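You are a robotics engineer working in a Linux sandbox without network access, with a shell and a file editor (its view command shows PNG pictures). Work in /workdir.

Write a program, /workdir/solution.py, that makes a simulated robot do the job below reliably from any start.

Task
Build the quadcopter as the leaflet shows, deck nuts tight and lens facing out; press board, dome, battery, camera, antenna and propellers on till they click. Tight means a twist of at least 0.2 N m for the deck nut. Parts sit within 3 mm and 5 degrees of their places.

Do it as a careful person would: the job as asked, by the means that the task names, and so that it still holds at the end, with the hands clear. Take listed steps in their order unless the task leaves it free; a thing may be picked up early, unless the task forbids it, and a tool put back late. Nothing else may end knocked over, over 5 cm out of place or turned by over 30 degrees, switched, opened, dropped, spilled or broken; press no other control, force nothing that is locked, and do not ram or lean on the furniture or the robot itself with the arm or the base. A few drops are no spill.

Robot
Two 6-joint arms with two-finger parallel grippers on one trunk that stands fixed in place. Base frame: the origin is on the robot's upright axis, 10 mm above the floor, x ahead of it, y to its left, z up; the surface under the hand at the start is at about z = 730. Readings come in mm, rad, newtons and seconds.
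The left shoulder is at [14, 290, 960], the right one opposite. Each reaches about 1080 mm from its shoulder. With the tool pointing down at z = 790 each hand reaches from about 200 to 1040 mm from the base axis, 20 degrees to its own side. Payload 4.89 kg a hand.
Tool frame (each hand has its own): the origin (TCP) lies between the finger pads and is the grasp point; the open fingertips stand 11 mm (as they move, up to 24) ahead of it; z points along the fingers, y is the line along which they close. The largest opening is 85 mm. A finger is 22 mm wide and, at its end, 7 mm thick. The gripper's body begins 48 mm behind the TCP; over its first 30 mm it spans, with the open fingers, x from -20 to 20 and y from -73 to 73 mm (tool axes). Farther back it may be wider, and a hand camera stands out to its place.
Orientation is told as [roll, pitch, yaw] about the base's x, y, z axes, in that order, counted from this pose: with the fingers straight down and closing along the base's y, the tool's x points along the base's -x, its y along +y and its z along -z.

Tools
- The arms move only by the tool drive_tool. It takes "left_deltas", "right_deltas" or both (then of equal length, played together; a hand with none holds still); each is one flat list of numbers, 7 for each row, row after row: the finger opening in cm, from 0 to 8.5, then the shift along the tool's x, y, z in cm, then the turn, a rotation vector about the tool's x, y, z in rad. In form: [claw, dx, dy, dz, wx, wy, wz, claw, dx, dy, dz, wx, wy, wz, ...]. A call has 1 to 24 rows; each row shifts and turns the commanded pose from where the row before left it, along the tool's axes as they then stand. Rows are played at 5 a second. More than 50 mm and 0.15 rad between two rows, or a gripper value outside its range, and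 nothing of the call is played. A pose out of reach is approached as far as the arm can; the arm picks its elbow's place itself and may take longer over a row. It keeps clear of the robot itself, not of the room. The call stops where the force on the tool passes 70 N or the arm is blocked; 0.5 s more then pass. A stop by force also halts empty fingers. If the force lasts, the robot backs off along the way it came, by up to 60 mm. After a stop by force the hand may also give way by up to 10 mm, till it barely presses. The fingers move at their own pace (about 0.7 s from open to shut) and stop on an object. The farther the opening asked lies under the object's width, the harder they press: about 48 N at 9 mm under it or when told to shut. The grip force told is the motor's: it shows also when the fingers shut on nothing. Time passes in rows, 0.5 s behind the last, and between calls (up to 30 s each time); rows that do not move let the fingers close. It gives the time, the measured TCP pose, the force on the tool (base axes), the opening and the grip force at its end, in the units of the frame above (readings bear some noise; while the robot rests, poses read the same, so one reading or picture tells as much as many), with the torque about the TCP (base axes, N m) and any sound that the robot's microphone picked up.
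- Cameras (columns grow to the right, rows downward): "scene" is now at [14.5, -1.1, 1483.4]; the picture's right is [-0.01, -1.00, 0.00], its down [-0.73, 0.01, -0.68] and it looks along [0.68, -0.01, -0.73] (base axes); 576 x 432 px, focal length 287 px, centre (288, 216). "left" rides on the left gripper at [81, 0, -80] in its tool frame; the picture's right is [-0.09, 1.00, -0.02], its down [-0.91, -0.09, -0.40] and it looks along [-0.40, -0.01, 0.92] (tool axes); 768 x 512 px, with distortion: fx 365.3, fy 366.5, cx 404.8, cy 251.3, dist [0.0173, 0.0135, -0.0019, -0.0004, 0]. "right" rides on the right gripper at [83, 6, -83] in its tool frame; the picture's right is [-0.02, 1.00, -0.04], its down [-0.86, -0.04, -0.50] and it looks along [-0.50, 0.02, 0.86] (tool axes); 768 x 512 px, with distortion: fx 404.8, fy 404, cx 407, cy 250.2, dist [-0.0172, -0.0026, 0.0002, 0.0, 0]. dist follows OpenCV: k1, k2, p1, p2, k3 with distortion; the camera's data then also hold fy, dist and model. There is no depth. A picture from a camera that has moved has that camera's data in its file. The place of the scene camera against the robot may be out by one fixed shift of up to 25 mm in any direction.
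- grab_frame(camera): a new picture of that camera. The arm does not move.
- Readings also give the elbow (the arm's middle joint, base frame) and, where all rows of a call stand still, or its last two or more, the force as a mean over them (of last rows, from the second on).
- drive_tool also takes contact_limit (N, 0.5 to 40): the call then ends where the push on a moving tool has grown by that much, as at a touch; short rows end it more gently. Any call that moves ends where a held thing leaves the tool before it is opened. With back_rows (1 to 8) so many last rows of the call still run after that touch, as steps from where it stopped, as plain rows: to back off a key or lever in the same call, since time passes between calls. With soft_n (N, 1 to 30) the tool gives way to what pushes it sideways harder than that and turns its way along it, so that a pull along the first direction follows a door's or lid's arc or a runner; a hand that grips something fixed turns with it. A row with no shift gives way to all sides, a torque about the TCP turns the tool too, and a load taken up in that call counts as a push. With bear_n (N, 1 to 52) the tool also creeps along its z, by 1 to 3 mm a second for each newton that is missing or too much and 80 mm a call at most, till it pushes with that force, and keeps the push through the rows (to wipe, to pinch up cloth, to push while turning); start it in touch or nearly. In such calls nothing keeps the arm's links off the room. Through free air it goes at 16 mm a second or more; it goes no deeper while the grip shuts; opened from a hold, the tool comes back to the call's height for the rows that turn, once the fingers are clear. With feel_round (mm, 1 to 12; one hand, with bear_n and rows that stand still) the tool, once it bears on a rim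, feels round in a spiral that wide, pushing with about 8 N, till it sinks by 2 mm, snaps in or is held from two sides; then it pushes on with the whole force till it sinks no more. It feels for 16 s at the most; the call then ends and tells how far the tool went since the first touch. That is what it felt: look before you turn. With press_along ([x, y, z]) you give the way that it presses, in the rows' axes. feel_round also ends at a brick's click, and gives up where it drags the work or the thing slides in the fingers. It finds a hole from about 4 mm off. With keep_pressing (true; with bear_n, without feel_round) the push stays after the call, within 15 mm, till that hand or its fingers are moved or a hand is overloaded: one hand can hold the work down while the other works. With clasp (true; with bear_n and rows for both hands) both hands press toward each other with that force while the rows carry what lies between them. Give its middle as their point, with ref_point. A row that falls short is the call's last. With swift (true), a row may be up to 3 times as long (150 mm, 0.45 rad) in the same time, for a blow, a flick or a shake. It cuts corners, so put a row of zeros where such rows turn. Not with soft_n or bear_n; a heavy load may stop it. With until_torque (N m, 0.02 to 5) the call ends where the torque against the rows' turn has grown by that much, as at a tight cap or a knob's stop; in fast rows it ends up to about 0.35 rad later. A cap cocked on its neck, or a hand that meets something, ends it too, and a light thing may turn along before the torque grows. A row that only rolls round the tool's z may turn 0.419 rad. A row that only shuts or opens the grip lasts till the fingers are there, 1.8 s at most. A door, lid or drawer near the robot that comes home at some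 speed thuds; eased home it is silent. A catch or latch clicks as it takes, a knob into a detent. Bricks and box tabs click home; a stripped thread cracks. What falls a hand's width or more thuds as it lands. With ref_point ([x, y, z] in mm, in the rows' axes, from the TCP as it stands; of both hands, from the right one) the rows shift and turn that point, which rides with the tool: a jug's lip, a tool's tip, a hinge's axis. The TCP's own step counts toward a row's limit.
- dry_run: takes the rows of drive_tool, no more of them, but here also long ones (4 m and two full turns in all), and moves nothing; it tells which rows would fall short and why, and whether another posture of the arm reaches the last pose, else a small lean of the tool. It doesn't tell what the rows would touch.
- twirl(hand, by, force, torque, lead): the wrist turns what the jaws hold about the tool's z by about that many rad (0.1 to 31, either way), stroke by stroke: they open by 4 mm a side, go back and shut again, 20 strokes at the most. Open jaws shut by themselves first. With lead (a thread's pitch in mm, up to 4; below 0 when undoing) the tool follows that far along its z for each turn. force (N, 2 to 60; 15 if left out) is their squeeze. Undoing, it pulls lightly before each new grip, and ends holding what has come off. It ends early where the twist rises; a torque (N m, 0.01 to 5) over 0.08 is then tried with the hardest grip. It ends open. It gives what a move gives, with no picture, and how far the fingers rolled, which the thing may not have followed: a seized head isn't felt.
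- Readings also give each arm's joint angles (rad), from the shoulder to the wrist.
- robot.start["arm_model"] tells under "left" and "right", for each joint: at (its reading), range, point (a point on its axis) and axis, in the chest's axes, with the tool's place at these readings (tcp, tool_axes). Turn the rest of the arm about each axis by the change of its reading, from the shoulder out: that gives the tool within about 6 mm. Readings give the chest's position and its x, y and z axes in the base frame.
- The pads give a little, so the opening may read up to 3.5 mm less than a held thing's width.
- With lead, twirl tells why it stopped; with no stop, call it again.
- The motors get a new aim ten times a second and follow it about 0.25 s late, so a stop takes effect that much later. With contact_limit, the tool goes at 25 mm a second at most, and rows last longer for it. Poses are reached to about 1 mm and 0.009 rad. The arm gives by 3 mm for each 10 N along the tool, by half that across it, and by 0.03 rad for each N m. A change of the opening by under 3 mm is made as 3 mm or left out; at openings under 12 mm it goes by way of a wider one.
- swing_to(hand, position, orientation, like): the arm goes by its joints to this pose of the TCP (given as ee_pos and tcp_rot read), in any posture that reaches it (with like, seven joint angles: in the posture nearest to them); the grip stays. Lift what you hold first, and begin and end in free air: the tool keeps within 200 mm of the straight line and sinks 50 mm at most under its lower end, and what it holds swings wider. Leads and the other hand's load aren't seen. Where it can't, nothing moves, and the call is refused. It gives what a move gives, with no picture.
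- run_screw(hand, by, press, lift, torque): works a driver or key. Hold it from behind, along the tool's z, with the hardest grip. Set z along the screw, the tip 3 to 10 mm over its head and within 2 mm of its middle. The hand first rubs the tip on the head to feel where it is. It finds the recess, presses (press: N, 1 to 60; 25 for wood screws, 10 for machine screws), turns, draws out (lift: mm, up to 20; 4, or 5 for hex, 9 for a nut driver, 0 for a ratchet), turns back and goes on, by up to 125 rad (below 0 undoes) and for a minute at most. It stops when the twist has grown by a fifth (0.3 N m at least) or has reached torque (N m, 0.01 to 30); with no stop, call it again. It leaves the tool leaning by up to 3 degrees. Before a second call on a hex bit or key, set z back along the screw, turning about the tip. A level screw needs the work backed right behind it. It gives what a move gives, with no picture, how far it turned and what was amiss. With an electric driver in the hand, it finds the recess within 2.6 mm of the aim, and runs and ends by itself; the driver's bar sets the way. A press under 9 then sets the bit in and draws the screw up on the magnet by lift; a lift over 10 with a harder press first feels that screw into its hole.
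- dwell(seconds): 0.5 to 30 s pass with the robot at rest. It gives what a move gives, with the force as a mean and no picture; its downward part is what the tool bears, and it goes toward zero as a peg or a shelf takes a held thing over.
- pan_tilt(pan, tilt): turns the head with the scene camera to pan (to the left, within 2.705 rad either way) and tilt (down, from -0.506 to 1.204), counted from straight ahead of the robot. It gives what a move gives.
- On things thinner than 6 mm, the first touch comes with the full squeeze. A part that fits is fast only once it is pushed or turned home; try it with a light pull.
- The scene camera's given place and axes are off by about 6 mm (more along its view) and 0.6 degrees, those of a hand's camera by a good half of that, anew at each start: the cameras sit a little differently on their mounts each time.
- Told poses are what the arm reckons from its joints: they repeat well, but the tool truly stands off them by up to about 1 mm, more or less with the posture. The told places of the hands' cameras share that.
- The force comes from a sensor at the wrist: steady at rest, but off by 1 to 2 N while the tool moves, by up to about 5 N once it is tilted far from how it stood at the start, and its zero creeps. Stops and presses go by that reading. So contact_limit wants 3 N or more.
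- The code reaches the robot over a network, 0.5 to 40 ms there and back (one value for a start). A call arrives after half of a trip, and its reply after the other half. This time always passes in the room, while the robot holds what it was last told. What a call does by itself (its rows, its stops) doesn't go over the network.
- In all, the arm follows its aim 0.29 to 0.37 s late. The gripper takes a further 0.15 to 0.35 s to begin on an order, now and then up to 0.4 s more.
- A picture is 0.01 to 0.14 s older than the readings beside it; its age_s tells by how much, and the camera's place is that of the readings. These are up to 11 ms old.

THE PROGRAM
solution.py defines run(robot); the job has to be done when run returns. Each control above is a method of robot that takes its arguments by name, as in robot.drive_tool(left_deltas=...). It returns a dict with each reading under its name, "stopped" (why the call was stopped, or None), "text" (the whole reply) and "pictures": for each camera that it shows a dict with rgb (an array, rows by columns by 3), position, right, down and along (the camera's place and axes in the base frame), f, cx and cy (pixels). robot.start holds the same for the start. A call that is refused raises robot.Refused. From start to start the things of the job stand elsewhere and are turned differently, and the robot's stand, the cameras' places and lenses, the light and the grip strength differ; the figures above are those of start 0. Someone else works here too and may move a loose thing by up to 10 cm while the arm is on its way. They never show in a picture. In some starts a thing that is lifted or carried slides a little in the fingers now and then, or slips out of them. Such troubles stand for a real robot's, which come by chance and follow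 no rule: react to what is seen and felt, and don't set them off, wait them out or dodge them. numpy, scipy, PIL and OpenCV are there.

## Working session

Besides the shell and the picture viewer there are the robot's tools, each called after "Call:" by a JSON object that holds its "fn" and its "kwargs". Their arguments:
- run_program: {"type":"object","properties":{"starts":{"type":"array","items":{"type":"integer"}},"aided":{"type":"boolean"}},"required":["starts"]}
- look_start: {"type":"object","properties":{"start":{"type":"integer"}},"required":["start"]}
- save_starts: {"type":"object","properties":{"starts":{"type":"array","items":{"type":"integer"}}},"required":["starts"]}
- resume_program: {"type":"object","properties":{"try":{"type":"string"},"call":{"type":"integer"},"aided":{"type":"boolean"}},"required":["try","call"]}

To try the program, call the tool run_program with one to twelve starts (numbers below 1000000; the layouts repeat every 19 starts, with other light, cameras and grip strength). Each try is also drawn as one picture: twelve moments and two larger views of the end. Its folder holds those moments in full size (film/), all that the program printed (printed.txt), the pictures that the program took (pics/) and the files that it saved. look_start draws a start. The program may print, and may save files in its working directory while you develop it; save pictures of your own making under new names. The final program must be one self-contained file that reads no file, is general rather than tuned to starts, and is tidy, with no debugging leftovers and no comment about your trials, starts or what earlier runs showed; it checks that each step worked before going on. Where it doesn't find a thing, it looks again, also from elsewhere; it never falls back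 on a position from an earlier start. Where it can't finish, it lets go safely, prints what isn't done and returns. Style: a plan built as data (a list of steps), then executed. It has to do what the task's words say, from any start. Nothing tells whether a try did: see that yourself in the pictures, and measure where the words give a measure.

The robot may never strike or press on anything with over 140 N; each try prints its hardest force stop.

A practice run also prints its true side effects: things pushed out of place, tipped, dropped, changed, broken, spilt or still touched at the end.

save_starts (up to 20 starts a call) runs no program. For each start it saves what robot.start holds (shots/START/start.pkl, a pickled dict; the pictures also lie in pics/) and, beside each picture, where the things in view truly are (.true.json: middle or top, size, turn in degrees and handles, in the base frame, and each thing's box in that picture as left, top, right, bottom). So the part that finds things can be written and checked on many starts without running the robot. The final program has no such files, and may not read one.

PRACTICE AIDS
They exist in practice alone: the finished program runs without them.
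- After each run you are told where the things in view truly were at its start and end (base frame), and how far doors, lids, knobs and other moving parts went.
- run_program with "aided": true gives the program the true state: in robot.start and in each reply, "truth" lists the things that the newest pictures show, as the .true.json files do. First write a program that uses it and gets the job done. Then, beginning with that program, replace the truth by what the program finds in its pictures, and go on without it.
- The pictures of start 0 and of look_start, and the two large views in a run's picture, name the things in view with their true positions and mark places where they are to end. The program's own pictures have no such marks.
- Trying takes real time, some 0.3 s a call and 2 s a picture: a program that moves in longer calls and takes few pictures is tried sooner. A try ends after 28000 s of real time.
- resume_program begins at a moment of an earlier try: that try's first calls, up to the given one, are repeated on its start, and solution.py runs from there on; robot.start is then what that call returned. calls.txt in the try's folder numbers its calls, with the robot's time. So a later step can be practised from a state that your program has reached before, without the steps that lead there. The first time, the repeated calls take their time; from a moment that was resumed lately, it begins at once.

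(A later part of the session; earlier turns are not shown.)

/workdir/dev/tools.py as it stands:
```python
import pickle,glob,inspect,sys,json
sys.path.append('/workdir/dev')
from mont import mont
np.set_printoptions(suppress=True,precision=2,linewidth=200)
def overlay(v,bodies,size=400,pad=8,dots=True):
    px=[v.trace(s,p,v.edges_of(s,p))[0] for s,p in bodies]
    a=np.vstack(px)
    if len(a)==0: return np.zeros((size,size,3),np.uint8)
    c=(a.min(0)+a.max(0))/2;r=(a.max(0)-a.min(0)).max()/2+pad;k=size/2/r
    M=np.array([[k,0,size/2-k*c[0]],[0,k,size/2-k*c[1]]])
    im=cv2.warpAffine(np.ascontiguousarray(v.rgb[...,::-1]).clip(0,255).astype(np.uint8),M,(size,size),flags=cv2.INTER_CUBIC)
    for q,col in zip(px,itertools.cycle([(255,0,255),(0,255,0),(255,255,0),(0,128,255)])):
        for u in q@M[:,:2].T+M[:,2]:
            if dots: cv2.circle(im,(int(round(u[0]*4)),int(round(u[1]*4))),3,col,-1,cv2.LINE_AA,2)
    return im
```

```bash
cd /workdir && ls runs | tail -12; cat dev/sm dev/lg; cat dev/load.py; cat dev/dbg.py; cat dev/see.py; cat dev/h1.py
```

```text
022_start0
023_start0
024_start0
025_start0
026_start40
026_start41
026_start43
026_start46
027_start40
027_start42
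027_start43
027_start45
#!/bin/bash
# summary of runs
for d in /workdir/runs/$1*; do echo "== $d $(tail -1 $d/log.txt)"; grep -E "${2:-SETBACK|CRASH|SLID|REFIND}" $d/log.txt | cut -c1-${3:-120}; done
#!/bin/bash
# lg run from to
awk -F'[][]' -v a=$2 -v b=$3 '$2>=a && $2<=b' /workdir/runs/$1*/log.txt | cut -c1-${4:-170}
import os
os.environ['OMP_NUM_THREADS']='1';os.environ['OPENBLAS_NUM_THREADS']='1'
import glob,time
for _f in sorted(glob.glob('/workdir/src/*.py')): exec(compile(open(_f).read(),_f,'exec'))
exec(open('/workdir/dev/tools.py').read())
def dbg(*a): print(*[round(float(x),3) if isinstance(x,(float,np.floating)) else x for x in a])
def P6(T): return np.r_[T[:3,3],np.degrees(rotvec(T))]
def loadv(f):
    d=pickle.load(open(f,'rb'));v=View.__new__(View)
    v.rgb=cv2.imdecode(d['png'],1).astype(np.float32)
    for k in ('told','pose','focal','centre','lens','tool','side','width'): setattr(v,k,d[k])
    v.fields={};v.blockers=[(gripper(round(v.width)),v.tool,1.0)];v.n=int(f[-8:-4]);return v
def loadrun(d):
    log,seen=pickle.load(open(d+'/log.pkl','rb'));V={}
    for k,n in log: V.setdefault(k,[]).append(loadv(f'{d}/v{n:04d}.pkl'))
    T={}
    for t in seen: T[(t['name'],*t['centre'])]=t
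    return V,list(T.values())
def save(n,im): cv2.imwrite(f'/workdir/v/{n}.png',im)
def bgr(v): return np.ascontiguousarray(v.rgb[...,::-1]).astype(np.uint8)
_src=open('/workdir/dev/dbg.py').read()
exec(_src[_src.index('def _seats'):_src.index('def _full')]+_src[_src.index('def restore'):_src.index('def dbg_mark')])
CANDS=[]
def rdir(r): return glob.glob(f'/workdir/runs/{r}*')[0]
class _R: start=pickle.load(open('/workdir/shots/0/start.pkl','rb'))
def at(r,n):
    """view n of run r and the builder's belief at the next picture"""
    d=rdir(r);v=loadv(f'{d}/v{n:04d}.pkl');return v,belief(f'{d}/v{n:04d}.pkl')
def belief(f):
    b=Builder(_R);b.plan=make_plan();restore(b,b.plan,pickle.load(open(f,'rb'))['state']);b.S=_seats(b.plan);return b
def full(r,n):
    import zlib
    d=pickle.loads(zlib.decompress(open(f'{rdir(r)}/state{n:04d}.z','rb').read()))
    class R: start=d['start']
    b=Builder(R);b.plan=make_plan();restore(b,b.plan,d);b.S=_seats(b.plan);return b
def shown(v,b,k=1):
    im=cv2.resize(bgr(v),None,fx=k,fy=k,interpolation=cv2.INTER_CUBIC)
    B=[(p.shape,p.pose,(0,255,0)) for p in b.table.parts]+[(h.held.shape,v.tool@h.held.pose,(255,0,255)) for h in b.hands if h.held]
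    for s,p,c in B:
        for u in v.trace(s,p,v.edges_of(s,p,[(a,q,0) for a,q,_ in B if q is not p]))[0]: cv2.circle(im,tuple(int(x) for x in ((u+.5)*k-.5)*4),2,c,-1,cv2.LINE_AA,2)
    return im
import pickle as _pk, time as _tm, zlib as _zl, base64 as _b64, traceback as _tb
_C=[0];CANDS=[];_SB=[0]
_LOG=open('log.txt','w')
def dbg(*a):
    with np.printoptions(suppress=True,precision=2,linewidth=250):
        print(f'[{_C[0]}]',' '.join(' '.join(str(round(float(x),2) if isinstance(x,(float,np.floating)) and abs(x-.95)>.06 else round(float(x),3) if isinstance(x,(float,np.floating)) else x) for x in a).split()),flush=True,file=_LOG)
def dbg_reply(h,r):
    _C[0]+=1
    ex={k:v for k,v in r.items() if k in ('heard','fingers rolled','strokes') or (k not in h.robot.start and 'allow' not in k and 'mean force' not in k and k!='truth' and not k.startswith('stopped in'))}
    dbg('.',h.side[0],r['clock'],h.reading('ee_pos'),'F',h.force,'Tz',h.reading('torque')[2],'w',h.width,r[h.side+'_grasp_force'],(r['stopped'] or '').split(': ',1)[-1][:90],ex or '')
def dbg_view(h,v):
    _C[0]+=1;v.n=_C[0]
    _pk.dump(dict(png=cv2.imencode('.png',v.rgb.astype(np.uint8))[1],told=v.told,pose=v.pose,focal=v.focal,centre=v.centre,lens=v.lens,tool=v.tool,width=h.width,side=h.side,state=_light()),open(f'v{_C[0]:04d}.pkl','wb'))
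def P6(T): return np.r_[T[:3,3],np.degrees(rotvec(T))]
def dbg_table(b):
    tb=b.table
    im=np.zeros(GRID.shape[:2]+(3,),np.uint8);im[tb.mat]=90;im[b.site]=140;im[tb.wall<0]=(0,0,120);im[tb.clutter<0]=(0,160,255);im[tb.boxes<0]=(255,0,160)
    for p in tb.parts:
        for s in p.shape.solids: paint(im,apply(p.pose,s),(0,255,0))
    cv2.imwrite(f'map{_C[0]:04d}.png',im)
    dbg('STOCK',len(tb.parts)-1,'of',len(b.loose),[(p.kind.name,round(p.score,2),p.rests) for p in tb.parts if p.score<SURE or not p.rests])
_B=[None,None]
def _part(p): return p and (p.kind.name,p.pose,p.rests,p.score)
def _light():
    b,plan=_B[:2]
    if b is None: return None
    return dict(z=b.table.z,scale=b.table.scale,parts=[_part(p) for p in b.table.parts],fitted=[(_sid(s,plan),p) for s,p in b.fitted.items()],fast=[_sid(s,plan) for s in b.fast],held=[_part(h.held) for h in b.hands],rigid=b.rigid)
def _seats(plan): return list(dict.fromkeys(st.seat for st in plan if st.seat))
def _sid(s,plan): return _seats(plan).index(s)
def _full(b,tag):
    tb=b.table
    d=dict(_light(),tag=tag,setout=_B[1][1] in _B[2],active=b.hands.index(b.active),slipped=[_part(h.slipped) for h in b.hands],snags=b.snags,call=_C[0],start={k:v for k,v in b.hands[0].robot.start.items() if k not in('truth',)},maps=[np.packbits(m) for m in (tb.mat,tb.wall<0,tb.clutter<0,tb.boxes<0,b.site)],
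      hands=[{k:({a:c for a,c in v.items() if a not in('pictures','truth')} if k=='reply' else v) for k,v in vars(h).items() if k not in('robot','chain','held','parking','slipped')} for h in b.hands])
    d['start']['pictures']={k:dict(v,rgb=np.zeros((2,2,3),np.uint8)) for k,v in d['start']['pictures'].items()}
    open(f'state{_C[0]:04d}.z','wb').write(_zl.compress(_pk.dumps(d)))
def restore(b,plan,d):
    K={k.name:k for k in (FRAME,*LOOSE)};tb=b.table=Table(d['z'],d['scale']);S=_seats(plan)
    mk=lambda p:p and Part(K[p[0]],tb.shapes[K[p[0]]],*p[1:])
    tb.parts=[mk(p) for p in d['parts']]
    H=[mk(p) for p in d['held']];tb.parts+=[p for p in H if p]
    for i,p in d['fitted']: b.record(S[i],b.frame.pose@p)
    tb.parts=[p for p in tb.parts if p not in H]
    b.fast={S[i] for i in d['fast']};b.rigid=d.get('rigid',False)
    for h,p in zip(b.hands,H): h.held=p
    if 'maps' in d:
        m=[np.unpackbits(x)[:tb.mat.size].reshape(tb.mat.shape)>0 for x in d['maps']]
        tb.mat,b.site=m[0],m[4];tb.wall,tb.clutter,tb.boxes=map(distances,m[1:4])
        for h,v in zip(b.hands,d['hands']): vars(h).update(v)
        b.active=b.hands[d.get('active',0)];b.snags=d.get('snags',[])
        for h,p in zip(b.hands,d.get('slipped',())): h.slipped=mk(p)
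def dbg_mark(b,tag,*a): _full(b,tag);dbg('MARK',tag)
class Quit(Exception): pass
def dbg_setback(e):
    _SB[0]+=1;dbg('SETBACK',e)
    if _SB[0]>=OPT.get('setbacks',99): _full(_B[0],'trouble');raise Quit
def dbg_begin(b,plan,done):
    _B[:]=b,list(plan)
    if RESUME:
        restore(b,plan,RESUME);_C[0]=RESUME['call'];OPT.setdefault('in_order',RESUME['tag']!='trouble')
        done|={s for i,s in enumerate(plan) if i==0 or i==1 and RESUME.get('setout',True) or i==9 and b.rigid or s.seat in (b.fitted if i<7 else b.fast)}
        if 'experiment' in globals(): experiment(b,plan)
    _B.append(done)
    plan[:]=[s for i,s in enumerate(plan) if i not in OPT.get('skip',())]
def dbg_step(b,step,ok):
    i=_B[1].index(step)
    _full(b,i if ok else 'trouble');dbg('=====',i,step.text if ok else 'recover','cpu',_tm.process_time())
    if i>=OPT.get('until',99): raise Quit
    if _C[0]>OPT.get('calls',2600): raise Quit
_run=run
def run(robot):
    global RESUME
    if RESUME:
        RESUME=_pk.loads(_zl.decompress(_b64.b64decode(RESUME)));real=robot
        class R:
            start=RESUME['start']
            def __getattr__(s,k): return getattr(real,k)
        robot=R()
    try: _run(robot)
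    except Quit: pass
    except Exception: dbg('CRASH',_tb.format_exc());raise
    dbg('END')
"""see.py run n [n...] [z=zoom] [raw] [c=x,y]"""
exec(open('/workdir/dev/load.py').read())
A=sys.argv[2:];k=float(([a[2:] for a in A if a.startswith('z=')]+[1])[0]);c=eval(([a[2:] for a in A if a.startswith('c=')]+['407,290'])[0]);ims=[]
for n in [int(a) for a in A if a.isdigit()]:
    v,b=at(sys.argv[1],n);im=cv2.resize(bgr(v),None,fx=k,fy=k,interpolation=cv2.INTER_CUBIC) if 'raw' in A else shown(v,b,k)
    if k>1: x,y=int(c[0]*k),int(c[1]*k);im=im[max(0,y-256):y+256,max(0,x-256):x+256]
    ims.append(im)
save('m1',mont(ims,min(len(ims),3 if k>1 else 2)))
exec(open('/workdir/dev/load.py').read())
r=sys.argv[1];ims=[];K={k.name:k for k in LOOSE};extra=[]
for i,(name,place,ns,truth) in enumerate(pickle.load(open(rdir(r)+'/drops.pkl','rb'))):
    if len(sys.argv)>2 and str(i) not in sys.argv[2:]: continue
    V=[loadv(f'{rdir(r)}/v{n:04d}.pkl') for n in ns];b=belief(f'{rdir(r)}/v{ns[0]:04d}.pkl')
    b.table.parts+=extra
    t0=time.time();h=Hunt(b.table,V,place);p=h.find(K[name],b.table.shapes[K[name]])
    if not p: continue
    t=min([t for t in truth if all(w in t['name'] for w in name.split())],key=lambda t:norm(t['centre']-p.middle))
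    print(i,name,round(time.time()-t0),'err',p.middle-t['centre'],'tilt',t['tilt'])
    extra.append(p);ims+=[overlay(V[2],[(p.shape,p.pose)],300,25)]
save('m1',mont(ims,5))
```

```bash
cd /workdir && dev/sm 027 "SETBACK|CRASH|REFIND|HUNT|crack" 200 | cut -c1-200
```

```text
== /workdir/runs/027_start40 [905] END
[97] HUNT board [484.8 326.62 780.64] [(0.01, 0.0, 103), (0.01, 0.0, 103), (0.01, 0.0, 105), (0.01, 0.0, 104), (0.01, 0.0, 104), (0.01, 0.0, 76), (0.0, 0.0, 107), (-0.33, -0.08, 104)]
[107] HUNT board [583.26 284.15 814.42] [(0.2, 0.08, 37), (0.19, 0.07, 37), (0.19, 0.07, 37), (0.18, 0.07, 37), (0.15, 0.05, 143), (0.15, 0.06, 143), (0.14, 0.06, 37), (0.14, 0.06, 36)]
[117] HUNT board [741.19 595.93 745.47] [(2.73, 0.64, 96), (2.62, 0.6, 100), (2.46, 0.57, 102), (2.45, 0.64, 7), (2.37, 0.56, 13), (2.33, 0.54, 103), (2.23, 0.52, 102), (2.19, 0.5, 104)]
[586] SETBACK the fingers met something on their way to the board
[600] HUNT board [747.51 558.33 746.75] [(2.79, 0.59, 7), (2.72, 0.57, 6), (2.65, 0.57, 8), (2.58, 0.55, 8), (2.56, 0.54, 6), (2.55, 0.54, 4), (2.55, 0.54, 3), (2.54, 0.54, 1)]
[631] SETBACK the fingers met something on their way to the board
[676] SETBACK the fingers met something on their way to the board
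[722] SETBACK the fingers met something on their way to the board
[768] SETBACK the fingers met something on their way to the board
[813] SETBACK the fingers met something on their way to the board
[859] SETBACK the fingers met something on their way to the board
[905] SETBACK the fingers met something on their way to the board
== /workdir/runs/027_start42 [822] END
[56] SETBACK the frame has slipped out of the fingers
[70] REFIND 1.2 [ 37.35 -22.27 0. -0. -0. 14.1 ]
[539] SETBACK the dome is not well between the fingers
[586] SETBACK the dome is not well between the fingers
[633] SETBACK the dome is not well between the fingers
[680] SETBACK the dome is not well between the fingers
[727] SETBACK the dome is not well between the fingers
[774] SETBACK the dome is not well between the fingers
[822] SETBACK the dome is not well between the fingers
== /workdir/runs/027_start43 [472] END
[139] SETBACK the yellow arm has slipped out of the fingers
[153] HUNT yellow arm [402.16 170.47 759.17] [(3.43, 0.55, 118), (3.34, 0.53, 118), (3.3, 0.52, 118), (3.2, 0.51, 118), (2.9, 0.45, 118), (2.82, 0.45, 116), (2.52, 0.42, 118), (2.27, 0.35, 119)]
[189] HUNT yellow arm [388.02 184.1 745.17] [(4.49, 0.67, 96), (4.46, 0.67, 96), (4.2, 0.62, 77), (4.14, 0.62, 96), (4.04, 0.6, 83), (4.02, 0.6, 83), (3.79, 0.57, 97), (3.73, 0.55, 78)]
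[191] SETBACK the yellow arm is not where it was
[205] HUNT yellow arm [382.61 211.68 756.85] [(4.13, 0.6, 67), (3.95, 0.6, 73), (3.94, 0.58, 68), (3.89, 0.59, 105), (3.61, 0.55, 108), (3.51, 0.52, 104), (3.46, 0.52, 72), (3.31, 0.5, 107)]
[241] HUNT yellow arm [379.06 177.82 751.27] [(3.98, 0.58, 77), (3.97, 0.59, 78), (3.9, 0.58, 97), (3.86, 0.56, 78), (3.82, 0.57, 98), (3.69, 0.54, 78), (3.52, 0.52, 77), (3.5, 0.52, 78)]
[243] SETBACK the yellow arm is not where it was
[257] HUNT yellow arm [369.84 270.28 745.12] [(4.4, 0.64, 90), (4.19, 0.63, 94), (4.05, 0.59, 91), (3.58, 0.52, 88), (3.5, 0.52, 94), (3.38, 0.49, 89), (3.13, 0.45, 88), (3.04, 0.46, 82)]
[285] SETBACK the yellow arm is not where it was
[325] SETBACK there is no way to bring the yellow arm to its seat
[365] SETBACK there is no way to bring the yellow arm to its seat
[379] HUNT yellow arm [383.34 165.28 750. ] [(4.06, 0.61, 71), (3.9, 0.57, 65), (3.83, 0.57, 71), (3.71, 0.55, 65), (3.66, 0.55, 107), (3.66, 0.55, 109), (3.63, 0.56, 110), (3.5, 0.52, 109)]
[407] SETBACK the right hand did not get where it was sent (it fell short)
[422] HUNT yellow arm [376.72 72.5 752.29] [(5.08, 0.76, 70), (4.97, 0.74, 70), (4.77, 0.71, 69), (4.77, 0.71, 68), (4.64, 0.7, 72), (4.6, 0.7, 71), (4.59, 0.67, 103), (4.57, 0.69, 71)]
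[422] HUNT board [369.74 169.87 764.31] [(0.02, 0.0, 106), (0.02, 0.0, 107), (0.02, 0.0, 107), (0.01, 0.0, 73), (0.01, 0.0, 107), (0.01, 0.0, 107), (0.01, 0.0, 71), (0.01, 0.0, 107)]
[459] HUNT yellow arm [ 850.72 -150.2 747.65] [(0.02, 0.0, 120), (0.02, 0.0, 117), (0.02, 0.0, 58), (0.02, 0.0, 63), (0.02, 0.0, 58), (0.02, 0.0, 116), (0.02, 0.0, 116), (0.02, 0.0, 63)]
[459] HUNT board [ 732.57 -132.44 740.3 ] [(4.49, 0.97, 3), (4.48, 0.97, 3), (4.48, 0.97, 3), (4.39, 0.95, 4), (3.47, 0.74, 15), (3.0, 0.64, 22), (2.96, 0.63, 20), (2.9, 0.61, 25)]
[470] HUNT yellow arm [380.25 163.65 753.88] [(4.17, 0.61, 78), (4.09, 0.6, 77), (3.99, 0.59, 82), (3.94, 0.58, 82), (3.75, 0.55, 77), (3.73, 0.56, 97), (3.68, 0.55, 78), (3.59, 0.52, 78)]
[472] SETBACK the yellow arm is not where it was
== /workdir/runs/027_start45 [932] END
[130] HUNT board [ 508.52 -246.49 751.96] [(5.04, 1.08, 1), (5.04, 1.08, 1), (5.03, 1.08, 1), (5.02, 1.08, 2), (5.02, 1.08, 1), (3.38, 0.71, 17), (3.35, 0.71, 11), (2.61, 0.55, 23)]
[217] SETBACK the deck plate is not where it was
[231] HUNT deck plate [546.68 312.71 753.85] [(8.61, 1.19, 1), (8.61, 1.19, 1), (8.61, 1.19, 1), (8.61, 1.19, 1), (8.61, 1.19, 1), (8.61, 1.19, 1), (8.61, 1.19, 1), (8.6, 1.19, 1)]
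[722] SETBACK the left hand did not get where it was sent (it fell short)
```

```bash
cd /workdir && dev/sm 027 "HOOKED|GAP|ENTERED|STROKE" 140 | cut -c1-140 | head -150
```

```text
== /workdir/runs/027_start40 [905] END
[133] GAP yellow arm [0 0] [-0.32 -0.09 0.51 0.01 0.29 0.28] 0.51
[134] ENTERED [0.07 0.5 0.51 0.01 0.29 0.47]
[153] GAP red arm [0 0] [ 0.52 0.48 -0.1 0.11 0.17 -0.09] -0.1
[154] ENTERED [ 0.67 0.77 -0.1 0.11 0.17 -0.14]
[174] GAP yellow arm [0 0] [ 0.13 0.2 0.13 0.2 0.1 -0.07] 0.13
[175] ENTERED [-0.04 0.24 0.13 0.2 0.1 -0.14]
[194] GAP red arm [0 0] [ 0.07 -0.13 0.37 -0.15 0.08 -0.15] 0.37
[195] ENTERED [ 0.13 0.06 0.37 -0.15 0.08 -0.19]
[230] GAP deck plate [0 0] [ 0.78 0.72 0.25 -0.03 0.16 -0.2 ] 0.25
[231] ENTERED [ 0.56 0.34 0.25 -0.03 0.16 0.06]
[251] GAP deck nut [0 0] [-0.09 -0.19 4.09 0.3 -0.2 -0.34] 4.09
[252] ENTERED [ 0.74 -0.82 4.08 0.3 -0.2 -0.46]
[270] STROKE -0.8 2.8 0.0
[279] STROKE -0.9 2.8 0.0
[288] STROKE -0.7 2.8 0.0
[297] STROKE -0.6 2.8 0.0
[306] STROKE -0.8 2.8 0.0
[316] STROKE -0.6 2.79 0.0
[353] STROKE -0.9 2.71 0.26
[397] STROKE -3.0 -0.65 0.26
[410] STROKE -0.3 -2.51 0.35
[434] GAP deck nut [0 0] [ 0.5 -0.66 4.22 -0.04 -0.15 -0.25] 4.22
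[435] ENTERED [ 0.28 -1.08 4.22 -0.04 -0.15 -0.52]
[453] STROKE -0.9 2.79 0.0
[462] STROKE -0.9 2.8 0.0
[472] STROKE -0.7 2.8 0.0
[481] STROKE -0.6 2.8 0.0
[490] STROKE -0.7 2.79 0.0
[501] STROKE -0.8 2.79 0.0
[560] STROKE -0.6 0.37 0.36
== /workdir/runs/027_start42 [822] END
[126] GAP yellow arm [0 0] [ 0.12 -0.15 -0.26 -0.1 -0. -0.07] -0.26
[127] ENTERED [ 0.18 -0.05 -0.26 -0.1 -0. -0.03]
[145] GAP red arm [0 0] [ 0.38 0.12 -0.2 0.04 -0.14 -0.08] -0.2
[146] ENTERED [ 0.35 0.22 -0.2 0.04 -0.14 0.06]
[181] GAP yellow arm [0 0] [ 0.39 -0.57 -0.13 0.17 -0.03 0.02] -0.13
[182] ENTERED [ 0.56 -0.39 -0.13 0.17 -0.03 0.07]
[216] GAP red arm [0 0] [-0.11 -0.4 -0.34 0.04 -0.07 -0.03] -0.34
[217] ENTERED [ 0.3 -0.22 -0.34 0.04 -0.07 -0.01]
[237] GAP deck plate [0 0] [ 0.46 0.01 4.6 0.17 -0.77 0.41] 4.6
[241] GAP deck plate [0 0] [-0.46 0.16 0.5 0.11 -0.14 -0.13] 0.5
[242] ENTERED [-0.21 -0.21 0.5 0.11 -0.14 -0.17]
[260] GAP deck nut [0 0] [-0.4 -0.06 3.93 0.06 0.22 -0.14] 3.93
[261] ENTERED [ 0.14 -0.23 3.93 0.06 0.22 -0.17]
[279] STROKE -0.7 2.8 0.0
[288] STROKE -0.9 2.79 0.0
[297] STROKE -0.6 2.79 0.0
[306] STROKE -0.8 2.79 0.0
[315] STROKE -0.6 2.8 0.0
[325] STROKE -0.7 2.8 0.0
[375] STROKE -0.7 1.67 0.37
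[399] GAP deck nut [0 0] [-0.15 0.51 3.92 -0.02 0.04 -0. ] 3.92
[400] ENTERED [ 0.08 0.13 3.92 -0.02 0.04 1.05]
[417] STROKE -0.7 2.79 0.0
[426] STROKE -0.7 2.8 0.0
[435] STROKE -0.8 2.79 0.0
[444] STROKE -0.8 2.8 0.0
[453] STROKE -0.8 2.79 0.0
[464] STROKE -0.9 2.79 0.0
[487] STROKE -0.3 -1.97 0.57
[522] GAP board [0 0] [ 0.08 0.82 1.07 0.23 0.1 -0.22] 1.07
[523] ENTERED [ 0.33 0.68 1.07 0.23 0.1 -0.03]
== /workdir/runs/027_start43 [472] END
[103] GAP yellow arm [0 0] [ 0.24 0.53 0.27 0.01 -0.04 0.16] 0.27
[104] ENTERED [-0.2 0.21 0.27 0.01 -0.04 -0.09]
[125] GAP red arm [0 0] [-0.13 0.57 0.23 0.17 -0.2 0.08] 0.23
[126] ENTERED [-0.06 0.72 0.23 0.17 -0.2 0.08]
== /workdir/runs/027_start45 [932] END
[148] GAP yellow arm [0 0] [ 0.2 -0.08 0.36 -0.4 -0.11 -0.58] 0.36
[149] ENTERED [-0.14 -0.15 0.36 -0.4 -0.11 -0.61]
[167] GAP red arm [0 0] [ 0.07 -0.24 0.02 0.01 -0.08 -0.18] 0.02
[168] ENTERED [ 0.18 -0.2 0.02 0.01 -0.08 -0.21]
[188] GAP yellow arm [0 0] [-0.23 0.26 -0.14 -0.21 -0.04 -0.09] -0.14
[189] ENTERED [-0.29 0.05 -0.14 -0.21 -0.04 -0.13]
[210] GAP red arm [0 0] [-0.07 0.34 0.17 0.07 0.01 0.14] 0.17
[211] ENTERED [-0.09 0.16 0.17 0.07 0.01 -0.02]
[272] GAP deck plate [0 0] [ 0.19 0.16 0.08 0.02 -0.01 -0.01] 0.08
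[273] ENTERED [-0.22 0.24 0.08 0.02 -0.01 -0.02]
[292] GAP deck nut [0 0] [ 0.18 0.5 3.81 0.17 0.18 -0.1 ] 3.81
[293] ENTERED [ 0.08 -0.55 3.81 0.17 0.18 -0.16]
[311] STROKE -0.8 2.79 0.0
[320] STROKE -0.8 2.8 0.0
[329] STROKE -0.5 2.79 0.0
[338] STROKE -0.7 2.8 0.0
[347] STROKE -0.6 2.8 0.0
[384] STROKE -1.0 2.74 0.19
[419] STROKE -0.7 -1.2 0.35
[444] GAP deck nut [0 0] [-0.09 -0.55 3.77 -0.09 -0.22 0.24] 3.77
[445] ENTERED [ 0.79 -0.37 3.77 -0.09 -0.22 0.45]
[463] STROKE -0.7 2.79 0.0
[472] STROKE -0.9 2.79 0.0
[481] STROKE -0.8 2.8 0.0
[490] STROKE -0.9 2.79 0.0
[499] STROKE -0.5 2.8 0.0
[541] STROKE -0.5 0.4 0.4
[576] GAP board [0 0] [-0.34 0.27 1.26 0.24 -0.31 0.08] 1.26
[577] ENTERED [ 0.07 0.03 1.26 0.24 -0.31 0.11]
[602] GAP dome [0 0] [-0.53 0.38 1.08 -0.09 0.01 0.04] 1.08
[603] ENTERED [ 0.4 0.22 1.08 -0.09 0.01 0.23]
[645] GAP antenna [0 0] [-0.32 0. 1.27 -0.04 0.35 0.11] 1.27
[646] ENTERED [-0.37 -0.26 1.27 -0.04 0.35 0.18]
[694] HOOKED [0.34 0.07 2.04]
[696] GAP camera [0 0] [ 3.47 -1.67 1.32 0.26 -0.33 -0.54] 1.32
[697] ENTERED [ 0.27 -0.41 1.32 0.26 -0.33 0.1 ]
[780] HOOKED [0.22 0.16 2.6 ]
[782] GAP battery [0 0] [-2.63 -3.79 1.08 0.11 -0.23 -0.35] 1.08
[783] ENTERED [-0.14 -0.46 1.08 0.12 -0.23 0.31]
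[825] GAP yellow propeller [0 0] [-1.21 -0.07 0.93 0.15 -0.08 0.02] 0.925
[826] ENTERED [-0.27 -0.11 0.93 0.15 -0.08 0.12]
[851] GAP red propeller [0 0] [ 0.41 0.18 1.47 0.21 -0.17 -0.18] 1.47
[852] ENTERED [ 0.63 -0.1 1.47 0.21 -0.17 0.01]
[878] GAP yellow propeller [0 0] [-0.26 0. 1.09 0.03 -0.43 -0.14] 1.09
[879] ENTERED [-0.38 -0.01 1.09 0.03 -0.43 0.1 ]
[903] GAP red propeller [0 0] [ 0.53 0.12 0.88 0.03 0.03 -0.12] 0.88
[904] ENTERED [0.15 0.31 0.88 0.03 0.03 0.52]
```

```bash
cd /workdir && ls runs/027_start43 | grep -E "v01[3-9]" | tr '\n' ' '; python dev/see.py 027_start43 181 183 185 187 189 191 raw
```

```text
v0130.pkl v0132.pkl v0134.pkl v0137.pkl v0145.pkl v0147.pkl v0149.pkl v0151.pkl v0153.pkl v0156.pkl v0158.pkl v0160.pkl v0162.pkl v0164.pkl v0166.pkl v0169.pkl v0171.pkl v0173.pkl v0175.pkl v0177.pkl v0179.pkl v0181.pkl v0183.pkl v0185.pkl v0187.pkl v0189.pkl v0191.pkl v0197.pkl v0199.pkl 
```

View /workdir/v/m1.png

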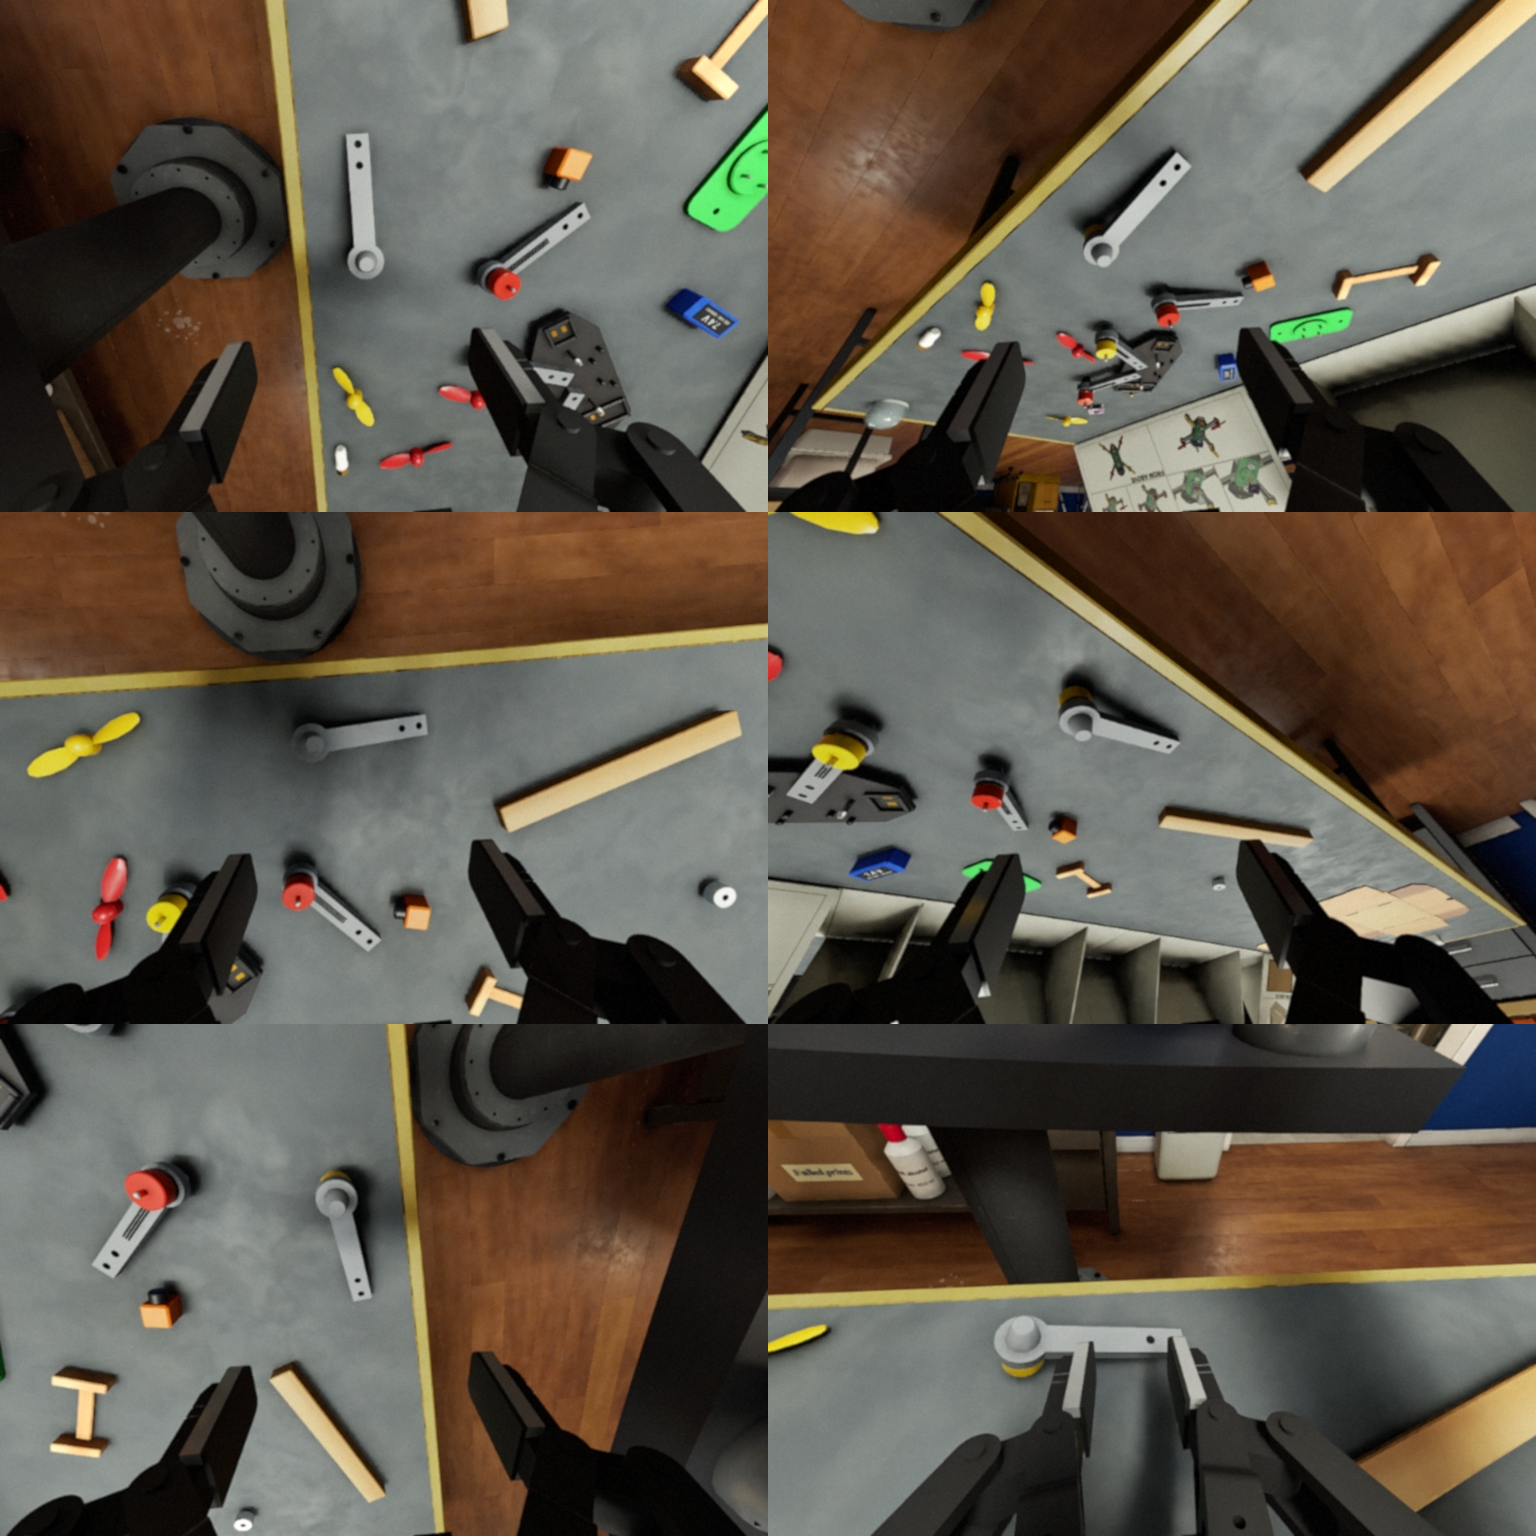

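```bash
cd /workdir && cat dev/ed.py dev/build.py; dev/lg 027_start42 530 541 220; dev/lg 027_start45 715 730 220; grep -E "PRESS" runs/027_start45/log.txt | cut -c1-130
```

```text
def sub(f,a,b,n=1):
    f='/workdir/src/'+f+'.py';s=open(f).read();assert s.count(a)>=1,(f,a);assert n==0 or s.count(a)==n,(f,a,s.count(a));open(f,'w').write(s.replace(a,b))
def cut(f,a,z,b):
    f='/workdir/src/'+f+'.py';s=open(f).read();i=s.index(a);j=s.index(z,i) if z else len(s);open(f,'w').write(s[:i]+b+s[j:])
"""build.py [final] [state=path] [exp=file] [until=N] [setbacks=N] [skip=..] [first=N]"""
import sys,glob,base64
a=dict(x.split('=',1) if '=' in x else (x,1) for x in sys.argv[1:])
s=''.join(open(f).read() for f in sorted(glob.glob('/workdir/src/*.py')))
if 'final' in a: s=''.join(l for l in s.splitlines(True) if '#DBG' not in l)
else:
    st=a.pop('state',None);ex=a.pop('exp',None)
    s+=f"\nOPT={ {k:eval(v) for k,v in a.items()} }\nRESUME={base64.b64encode(open(st,'rb').read()) if st else None!r}\n"+open('/workdir/dev/dbg.py').read()+(open(ex).read() if ex else '')
compile(s,'solution.py','exec');open('/workdir/solution.py','w').write(s);print(len(s.splitlines()),'lines')
[530] . r 916.1 [650.8 -17.1 791.6] F [ 0.3 -0.8 -1. ] Tz 0.03 w 25.8 85.5
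[531] . r 918.0 [650.8 -17.1 791.6] F [ 0.3 -1. 0.7] Tz 0.03 w 35.4 0.1
[532] . r 919.5 [650.4 -17.2 831.8] F [ 0.1 -0.9 0.1] Tz 0.01 w 35.4 0.0
[533] follow frame 1.38 [ 0.27 0.18 -0. -0. 0. -0.1 ] True
[533] host deck plate [-0.09 -0.07 0. 0. -0. -0.12] 0.56
[533] INSPECT board 1.19 [ 0.1 0.07 0.41 -0. -0. -0.32]
[533] ===== 11 press the dome on cpu 122.09
[533] pick dome right 0.34 [879.02 -63.58 738.24 -0. -0. 2.22] grip [ 0. 0. 24.89 0. 0. 0. ]
[534] . r 923.6 [878.8 -63.8 833.2] F [-0.1 -1.1 0.5] Tz 0.02 w 56.1 0.1
[535] follow dome 0.927 [ 0.44 0.04 0. 0. -0. -1.74] True
[536] . r 926.2 [879.3 -63.5 796.7] F [ 0.2 -0.9 0.9] Tz 0.04 w 56.1 0.1
[537] follow dome 0.975 [-0.12 0.06 0. 0. 0. 2.48] True
[538] . r 928.7 [879.4 -63.6 762.4] F [ 0. -0.9 0.4] Tz 0.02 w 56.1 0.0
[539] . r 930.8 [879.4 -63.6 763. ] F [-0.1 -0.8 1.2] Tz 0.01 w 41.5 75.4
[539] SETBACK the dome is not well between the fingers
[539] ===== 11 recover cpu 123.31
[540] . r 931.9 [879.3 -63.6 763. ] F [-0.2 -0.9 1. ] Tz 0.01 w 41.5 75.8
[541] . r 933.8 [879.2 -63.3 762.1] F [ 0.2 -1. 0.6] Tz 0.03 w 50.3 0.3
[715] . r 1168.4 [557.5 -70.4 791.2] F [ 0.3 -0.3 0.1] Tz 0.01 w 28.0 0.0 {'left_still pressing with': 14}
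[716] . r 1170.1 [557.8 -71.4 841. ] F [ 0.7 -0.5 -0.7] Tz 0.0 w 28.0 0.0 {'left_still pressing with': 14}
[717] . l 1171.1 [554.4 96.6 795.2] F [-1.7 -0.4 13.8] Tz 0.07 w 21.2 41.1 {'left_still pressing with': 14}
[718] . l 1172.2 [553.6 97.3 795.4] F [-0.1 -1.8 4.9] Tz 0.14 w 21.2 41.0
[719] . l 1174.1 [552.6 98.3 794.4] F [-0.6 -0.4 1.4] Tz 0.09 w 30.0 0.1
[720] . l 1175.7 [553.2 97.4 844.9] F [-0.6 -0.3 1.2] Tz 0.07 w 30.0 0.1
[721] follow frame 1.28 [ 0.05 -1.63 -0. -0. 0. -0.12] True
[721] INSPECT camera 0.93 [ 0.01 0. 0.49 -0. 0.02 0.32]
[721] ===== 14 press the battery on cpu 124.26
[721] pick battery right 0.07 [ 764.36 -146.43 746.64 -0. 0. 144. ] grip [ 0. 0. 26.69 -0. -0. -90. ]
[722] . l 1180.1 [ 330.8 558.6 1025.1] F [-0.5 -0.2 0.4] Tz 0.02 w 30.0 0.0
[722] SETBACK the left hand did not get where it was sent (it fell short)
[722] ===== 14 recover cpu 124.55
[723] . r 1181.2 [557.8 -71.2 841. ] F [ 0.6 -0.4 -0.1] Tz 0.01 w 28.0 0.0
[724] . r 1182.0 [558. -71. 842.2] F [ 0.6 -0.7 0.1] Tz 0.0 w 28.0 0.0
[725] . l 1183.1 [ 330.9 558.6 1025.2] F [-0.4 0.1 0.5] Tz 0.01 w 30.0 0.2
[726] . l 1184.0 [ 330.8 558.6 1025.1] F [-0.5 0. 0.2] Tz 0.02 w 30.0 0.1
[726] EXAMINE [ 330.8 558.6 1025.1]
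[727] . r 1187.6 [ 329.9 -560.3 1019. ] F [ 0.4 -0.1 0. ] Tz 0.02 w 28.0 0.1
[728] . l 1190.8 [331.7 535.6 892.5] F [-0.7 -0.3 0.9] Tz 0.02 w 84.8 0.1
[730] . l 1193.2 [309.4 576. 890.9] F [-0.9 -0.9 1.2] Tz 0.11 w 84.8 0.0
[578] PRESS board 12 0.0 [-2.1 -0.8 12.2]
[579] PRESS board 22 -0.1 [-4.6 0.6 23.4]
[580] PRESS board 32 -0.2 [-4. -0.7 32.9]
[581] PRESS board 42 -1.7 [-6.3 0.3 42.8] snap
[604] PRESS dome 12 -0.2 [-1.6 0.9 11.6]
[605] PRESS dome 22 -0.3 [-1.4 0.1 21.9]
[606] PRESS dome 32 -0.5 [-1.7 -0.7 32.2]
[607] PRESS dome 42 -1.7 [-4.7 -0.5 42.4] snap
[662] PRESS antenna 12 -0.6 [-1.4 0.7 13.3]
[663] PRESS antenna 22 -0.9 [-2.8 -0.4 21.6]
[664] PRESS antenna 32 -1.2 [-3.4 1.3 34.6]
[665] PRESS antenna 42 -2.0 [-2.9 2.5 42.7] snap
[712] PRESS camera 12 -1.8 [ 0.9 -1.6 11.4] snap
[797] PRESS battery 12 -0.5 [-0.8 1.4 13.1]
[798] PRESS battery 22 -1.5 [-3.1 0.4 23.9] snap
[827] PRESS yellow propeller 12 -0.3 [-0.3 -0.4 12.5]
[828] PRESS yellow propeller 22 -0.4 [-1.6 0.9 22.2]
[829] PRESS yellow propeller 32 -0.4 [-2.1 1. 33.4]
[830] PRESS yellow propeller 42 -0.6 [-4.2 2.3 43. ]
[831] PRESS yellow propeller 52 -1.7 [-4.9 2.5 54.6] snap
[853] PRESS red propeller 12 -0.5 [-0.2 0.7 11.2]
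[854] PRESS red propeller 22 -0.8 [-1.7 0. 20.9]
[855] PRESS red propeller 32 -0.9 [-2.1 0.8 32.5]
[856] PRESS red propeller 42 -1.1 [-3.8 0.5 41.6]
[857] PRESS red propeller 52 -2.5 [-3.1 2. 53.7] snap
[880] PRESS yellow propeller 12 -0.3 [-0.4 0.6 12.3]
[881] PRESS yellow propeller 22 -0.4 [-1.5 -0.3 20.9]
[882] PRESS yellow propeller 32 -0.5 [-1.7 0.4 32.5]
[883] PRESS yellow propeller 42 -0.6 [-4. -1.6 42.9]
[884] PRESS yellow propeller 52 -2.5 [-3.7 -1.7 53.3] snap
[905] PRESS red propeller 12 -0.3 [ 0.2 -1.2 11.9]
[906] PRESS red propeller 22 -0.4 [-1.6 -0.6 21.3]
[907] PRESS red propeller 32 -0.5 [-1.8 -1.4 33.4]
[908] PRESS red propeller 42 -0.7 [-3.6 -2.7 42.9]
[909] PRESS red propeller 52 -2.1 [-4.1 -1.8 54.1]
[919] PRESS red propeller 12 -0.6 [-1.7 -1.3 11.9]
[920] PRESS red propeller 22 -0.8 [-1.5 0.3 21.7]
[921] PRESS red propeller 32 -0.9 [-1. -1. 33.3]
[922] PRESS red propeller 42 -0.9 [-2.9 0.3 42.8]
[923] PRESS red propeller 52 -1.0 [-2.9 -0.6 51.6]
```

```bash
cd /workdir && dev/lg 027_start45 903 932 200; sed -n '905,915p' runs/027_start45/calls.txt | cut -c1-300; grep -n "snap" runs/027_start45/log.txt | cut -c1-200 | head -30
```

```text
[903] . r 1465.7 [494. -48.1 808.1] F [ 0.3 -0.4 1.1] Tz 0.04 w 15.2 41.0 the force on the tool changed by as much as was asked; the commanded pose now lies on the
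[903] GAP red propeller [0 0] [ 0.53 0.12 0.88 0.03 0.03 -0.12] 0.88
[904] regard 0.81 [ 0.13 -0.07 0. -0. 0. -0. ]
[904] follow frame 1.31 [ 0.2 0.17 -0. -0. 0. -0.08] True
[904] host red arm [-0.28 0.89 -0. -0. 0. -0.56] 0.59
[904] ENTERED [0.15 0.31 0.88 0.03 0.03 0.52]
[905] . r 1468.6 [493.9 -47.9 807.8] F [ 0.2 -1.2 11.9] Tz 0.02 w 15.2 41.2
[905] PRESS red propeller 12 -0.3 [ 0.2 -1.2 11.9]
[906] . r 1470.5 [494.1 -48.1 807.7] F [-1.6 -0.6 21.3] Tz 0.03 w 15.2 40.3
[906] PRESS red propeller 22 -0.4 [-1.6 -0.6 21.3]
[907] . r 1472.4 [494.2 -48.1 807.6] F [-1.8 -1.4 33.4] Tz 0.02 w 15.2 41.3
[907] PRESS red propeller 32 -0.5 [-1.8 -1.4 33.4]
[908] . r 1474.2 [494.4 -47.9 807.4] F [-3.6 -2.7 42.9] Tz 0.02 w 15.2 40.2
[908] PRESS red propeller 42 -0.7 [-3.6 -2.7 42.9]
[909] . r 1476.1 [494.1 -48.1 806. ] F [-4.1 -1.8 54.1] Tz 0.02 w 15.2 41.0
[909] PRESS red propeller 52 -2.1 [-4.1 -1.8 54.1]
[910] . r 1477.8 [493.9 -47.9 806.3] F [ 0.5 -0.4 2.9] Tz 0.02 w 15.2 40.6
[911] . r 1478.9 [493.9 -47.9 806.3] F [ 0.1 -0.3 2.8] Tz 0.01 w 15.2 41.0
[912] . r 1480.8 [494. -48.1 805.4] F [ 0.6 -0.2 0.1] Tz 0.02 w 24.0 0.1 {'heard': 'snap'}
[913] . r 1482.2 [493.6 -48. 845.7] F [ 0.7 -0.1 -0.5] Tz -0.01 w 24.0 0.1
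[914] follow frame 1.21 [-0.35 -1.31 -0. 0. 0. 1.38] True
[914] host red arm [ 0.02 0.13 0. -0. 0. 0.02] 0.5
[914] INSPECT red propeller 1.08 [ -0.04 -0.21 -0.33 0.07 -0.02 -179.58]
[915] . r 1486.2 [493.3 -50.5 858.9] F [ 1. 0. -0.5] Tz 0.01 w 0.0 32.0
[916] follow frame 1.22 [-0.47 0.41 0. 0. -0. -0.02] True
[916] host red arm [ 0.27 0.08 -0. -0. 0. -0.11] 0.49
[917] . r 1490.2 [493.8 -50.1 822.1] F [ 0.7 -0.2 1.5] Tz 0.02 w 0.0 31.7 the force on the tool changed by as much as was asked; the commanded pose now lies on the
[918] . r 1491.7 [493.7 -50.1 822.2] F [1. 0. 1.2] Tz 0.01 w 0.0 31.7
[919] . r 1493.6 [493.7 -50. 821.6] F [-1.7 -1.3 11.9] Tz 0.02 w 0.0 30.9
[919] PRESS red propeller 12 -0.6 [-1.7 -1.3 11.9]
[920] . r 1495.5 [493.8 -50.2 821.4] F [-1.5 0.3 21.7] Tz 0.02 w 0.0 30.5
[920] PRESS red propeller 22 -0.8 [-1.5 0.3 21.7]
[921] . r 1497.3 [493.8 -50.2 821.3] F [-1. -1. 33.3] Tz 0.03 w 0.0 31.1
[921] PRESS red propeller 32 -0.9 [-1. -1. 33.3]
[922] . r 1499.2 [493.9 -50.3 821.3] F [-2.9 0.3 42.8] Tz 0.03 w 0.0 30.8
[922] PRESS red propeller 42 -0.9 [-2.9 0.3 42.8]
[923] . r 1501.1 [493.9 -50.3 821.2] F [-2.9 -0.6 51.6] Tz 0.03 w 0.0 30.9
[923] PRESS red propeller 52 -1.0 [-2.9 -0.6 51.6]
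[924] . r 1502.8 [494.5 -49.8 821.7] F [ 0.3 -0.3 4. ] Tz 0.02 w 0.0 31.2
[925] . r 1503.9 [494.2 -49.9 822.6] F [0.7 0. 0.4] Tz 0.01 w 0.0 31.4
[926] . r 1504.9 [494.2 -49.9 822.6] F [0.7 0.1 0.5] Tz 0.02 w 0.0 31.7
[927] . r 1506.0 [494.1 -50.1 842. ] F [ 0.5 -0.2 -0.2] Tz -0.01 w 0.0 31.4
[928] . l 1507.0 [ 331.2 559.2 1023.1] F [-0.2 0.9 0.7] Tz 0.02 w 24.0 0.1
[929] . l 1507.9 [ 331.2 559.2 1023.1] F [0. 0.8 0.5] Tz 0.03 w 24.0 0.1
[930] follow frame 1.2 [-0.22 0.04 -0. -0. 0. 0.14] True
[930] host red arm [-0.21 0.08 -0. -0. 0. -0.06] 0.45
[930] INSPECT red propeller 0.959 [ -0.09 -0.11 -0.22 0. 0. -179.65]
[931] . r 1513.0 [ 330. -559.8 1019.5] F [ 0.8 0.2 -0.3] Tz 0.0 w 0.0 31.6
[932] . l 1514.1 [ 330.3 560.1 1020.2] F [-0.6 1. 1.4] Tz 0.04 w 24.0 0.0
[932] END
905 1468.6 s drive_tool
906 1470.5 s drive_tool
907 1472.4 s drive_tool
908 1474.2 s drive_tool
909 1476.1 s drive_tool
910 1477.8 s drive_tool
911 1478.9 s drive_tool
912 1480.8 s drive_tool
913 1482.2 s drive_tool
914 1483.2 s grab_frame
915 1486.2 s drive_tool
754:[581] . l 939.2 [591.2 -12.1 800.3] F [-6.3 0.3 42.8] Tz 0.09 w 26.8 41.3 {'heard': 'snap'}
755:[581] PRESS board 42 -1.7 [-6.3 0.3 42.8] snap
799:[607] . r 981.6 [591.5 -10.3 797.6] F [-4.7 -0.5 42.4] Tz 0.01 w 48.0 41.0 {'heard': 'snap'}
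800:[607] PRESS dome 42 -1.7 [-4.7 -0.5 42.4] snap
876:[665] . l 1082.7 [632.6 70.2 799.7] F [-2.9 2.5 42.7] Tz 0.02 w 12.8 40.1 {'right_still pressing with': 14, 'heard': 'snap'}
877:[665] PRESS antenna 42 -2.0 [-2.9 2.5 42.7] snap
937:[712] . r 1164.0 [558.1 -70.4 791. ] F [ 0.9 -1.6 11.4] Tz -0.01 w 19.2 40.5 {'left_still pressing with': 14, 'heard': 'snap'}
938:[712] PRESS camera 12 -1.8 [ 0.9 -1.6 11.4] snap
1033:[798] . l 1295.2 [622.5 47.3 788. ] F [-3.1 0.4 23.9] Tz 0.04 w 53.5 40.7 {'right_still pressing with': 14, 'heard': 'snap'}
1034:[798] PRESS battery 22 -1.5 [-3.1 0.4 23.9] snap
1083:[831] . l 1347.8 [ 620.8 -111.9 806.6] F [-4.9 2.5 54.6] Tz 0.03 w 15.2 40.7 {'heard': 'snap'}
1084:[831] PRESS yellow propeller 52 -1.7 [-4.9 2.5 54.6] snap
1127:[857] . l 1388.8 [690.7 25. 806.1] F [-3.1 2. 53.7] Tz 0.03 w 15.2 40.2 {'heard': 'snap'}
1128:[857] PRESS red propeller 52 -2.5 [-3.1 2. 53.7] snap
1172:[884] . r 1435.4 [559. 88.7 806.6] F [-3.7 -1.7 53.3] Tz -0.01 w 15.2 41.2 {'heard': 'snap'}
1173:[884] PRESS yellow propeller 52 -2.5 [-3.7 -1.7 53.3] snap
1219:[912] . r 1480.8 [494. -48.1 805.4] F [ 0.6 -0.2 0.1] Tz 0.02 w 24.0 0.1 {'heard': 'snap'}
```

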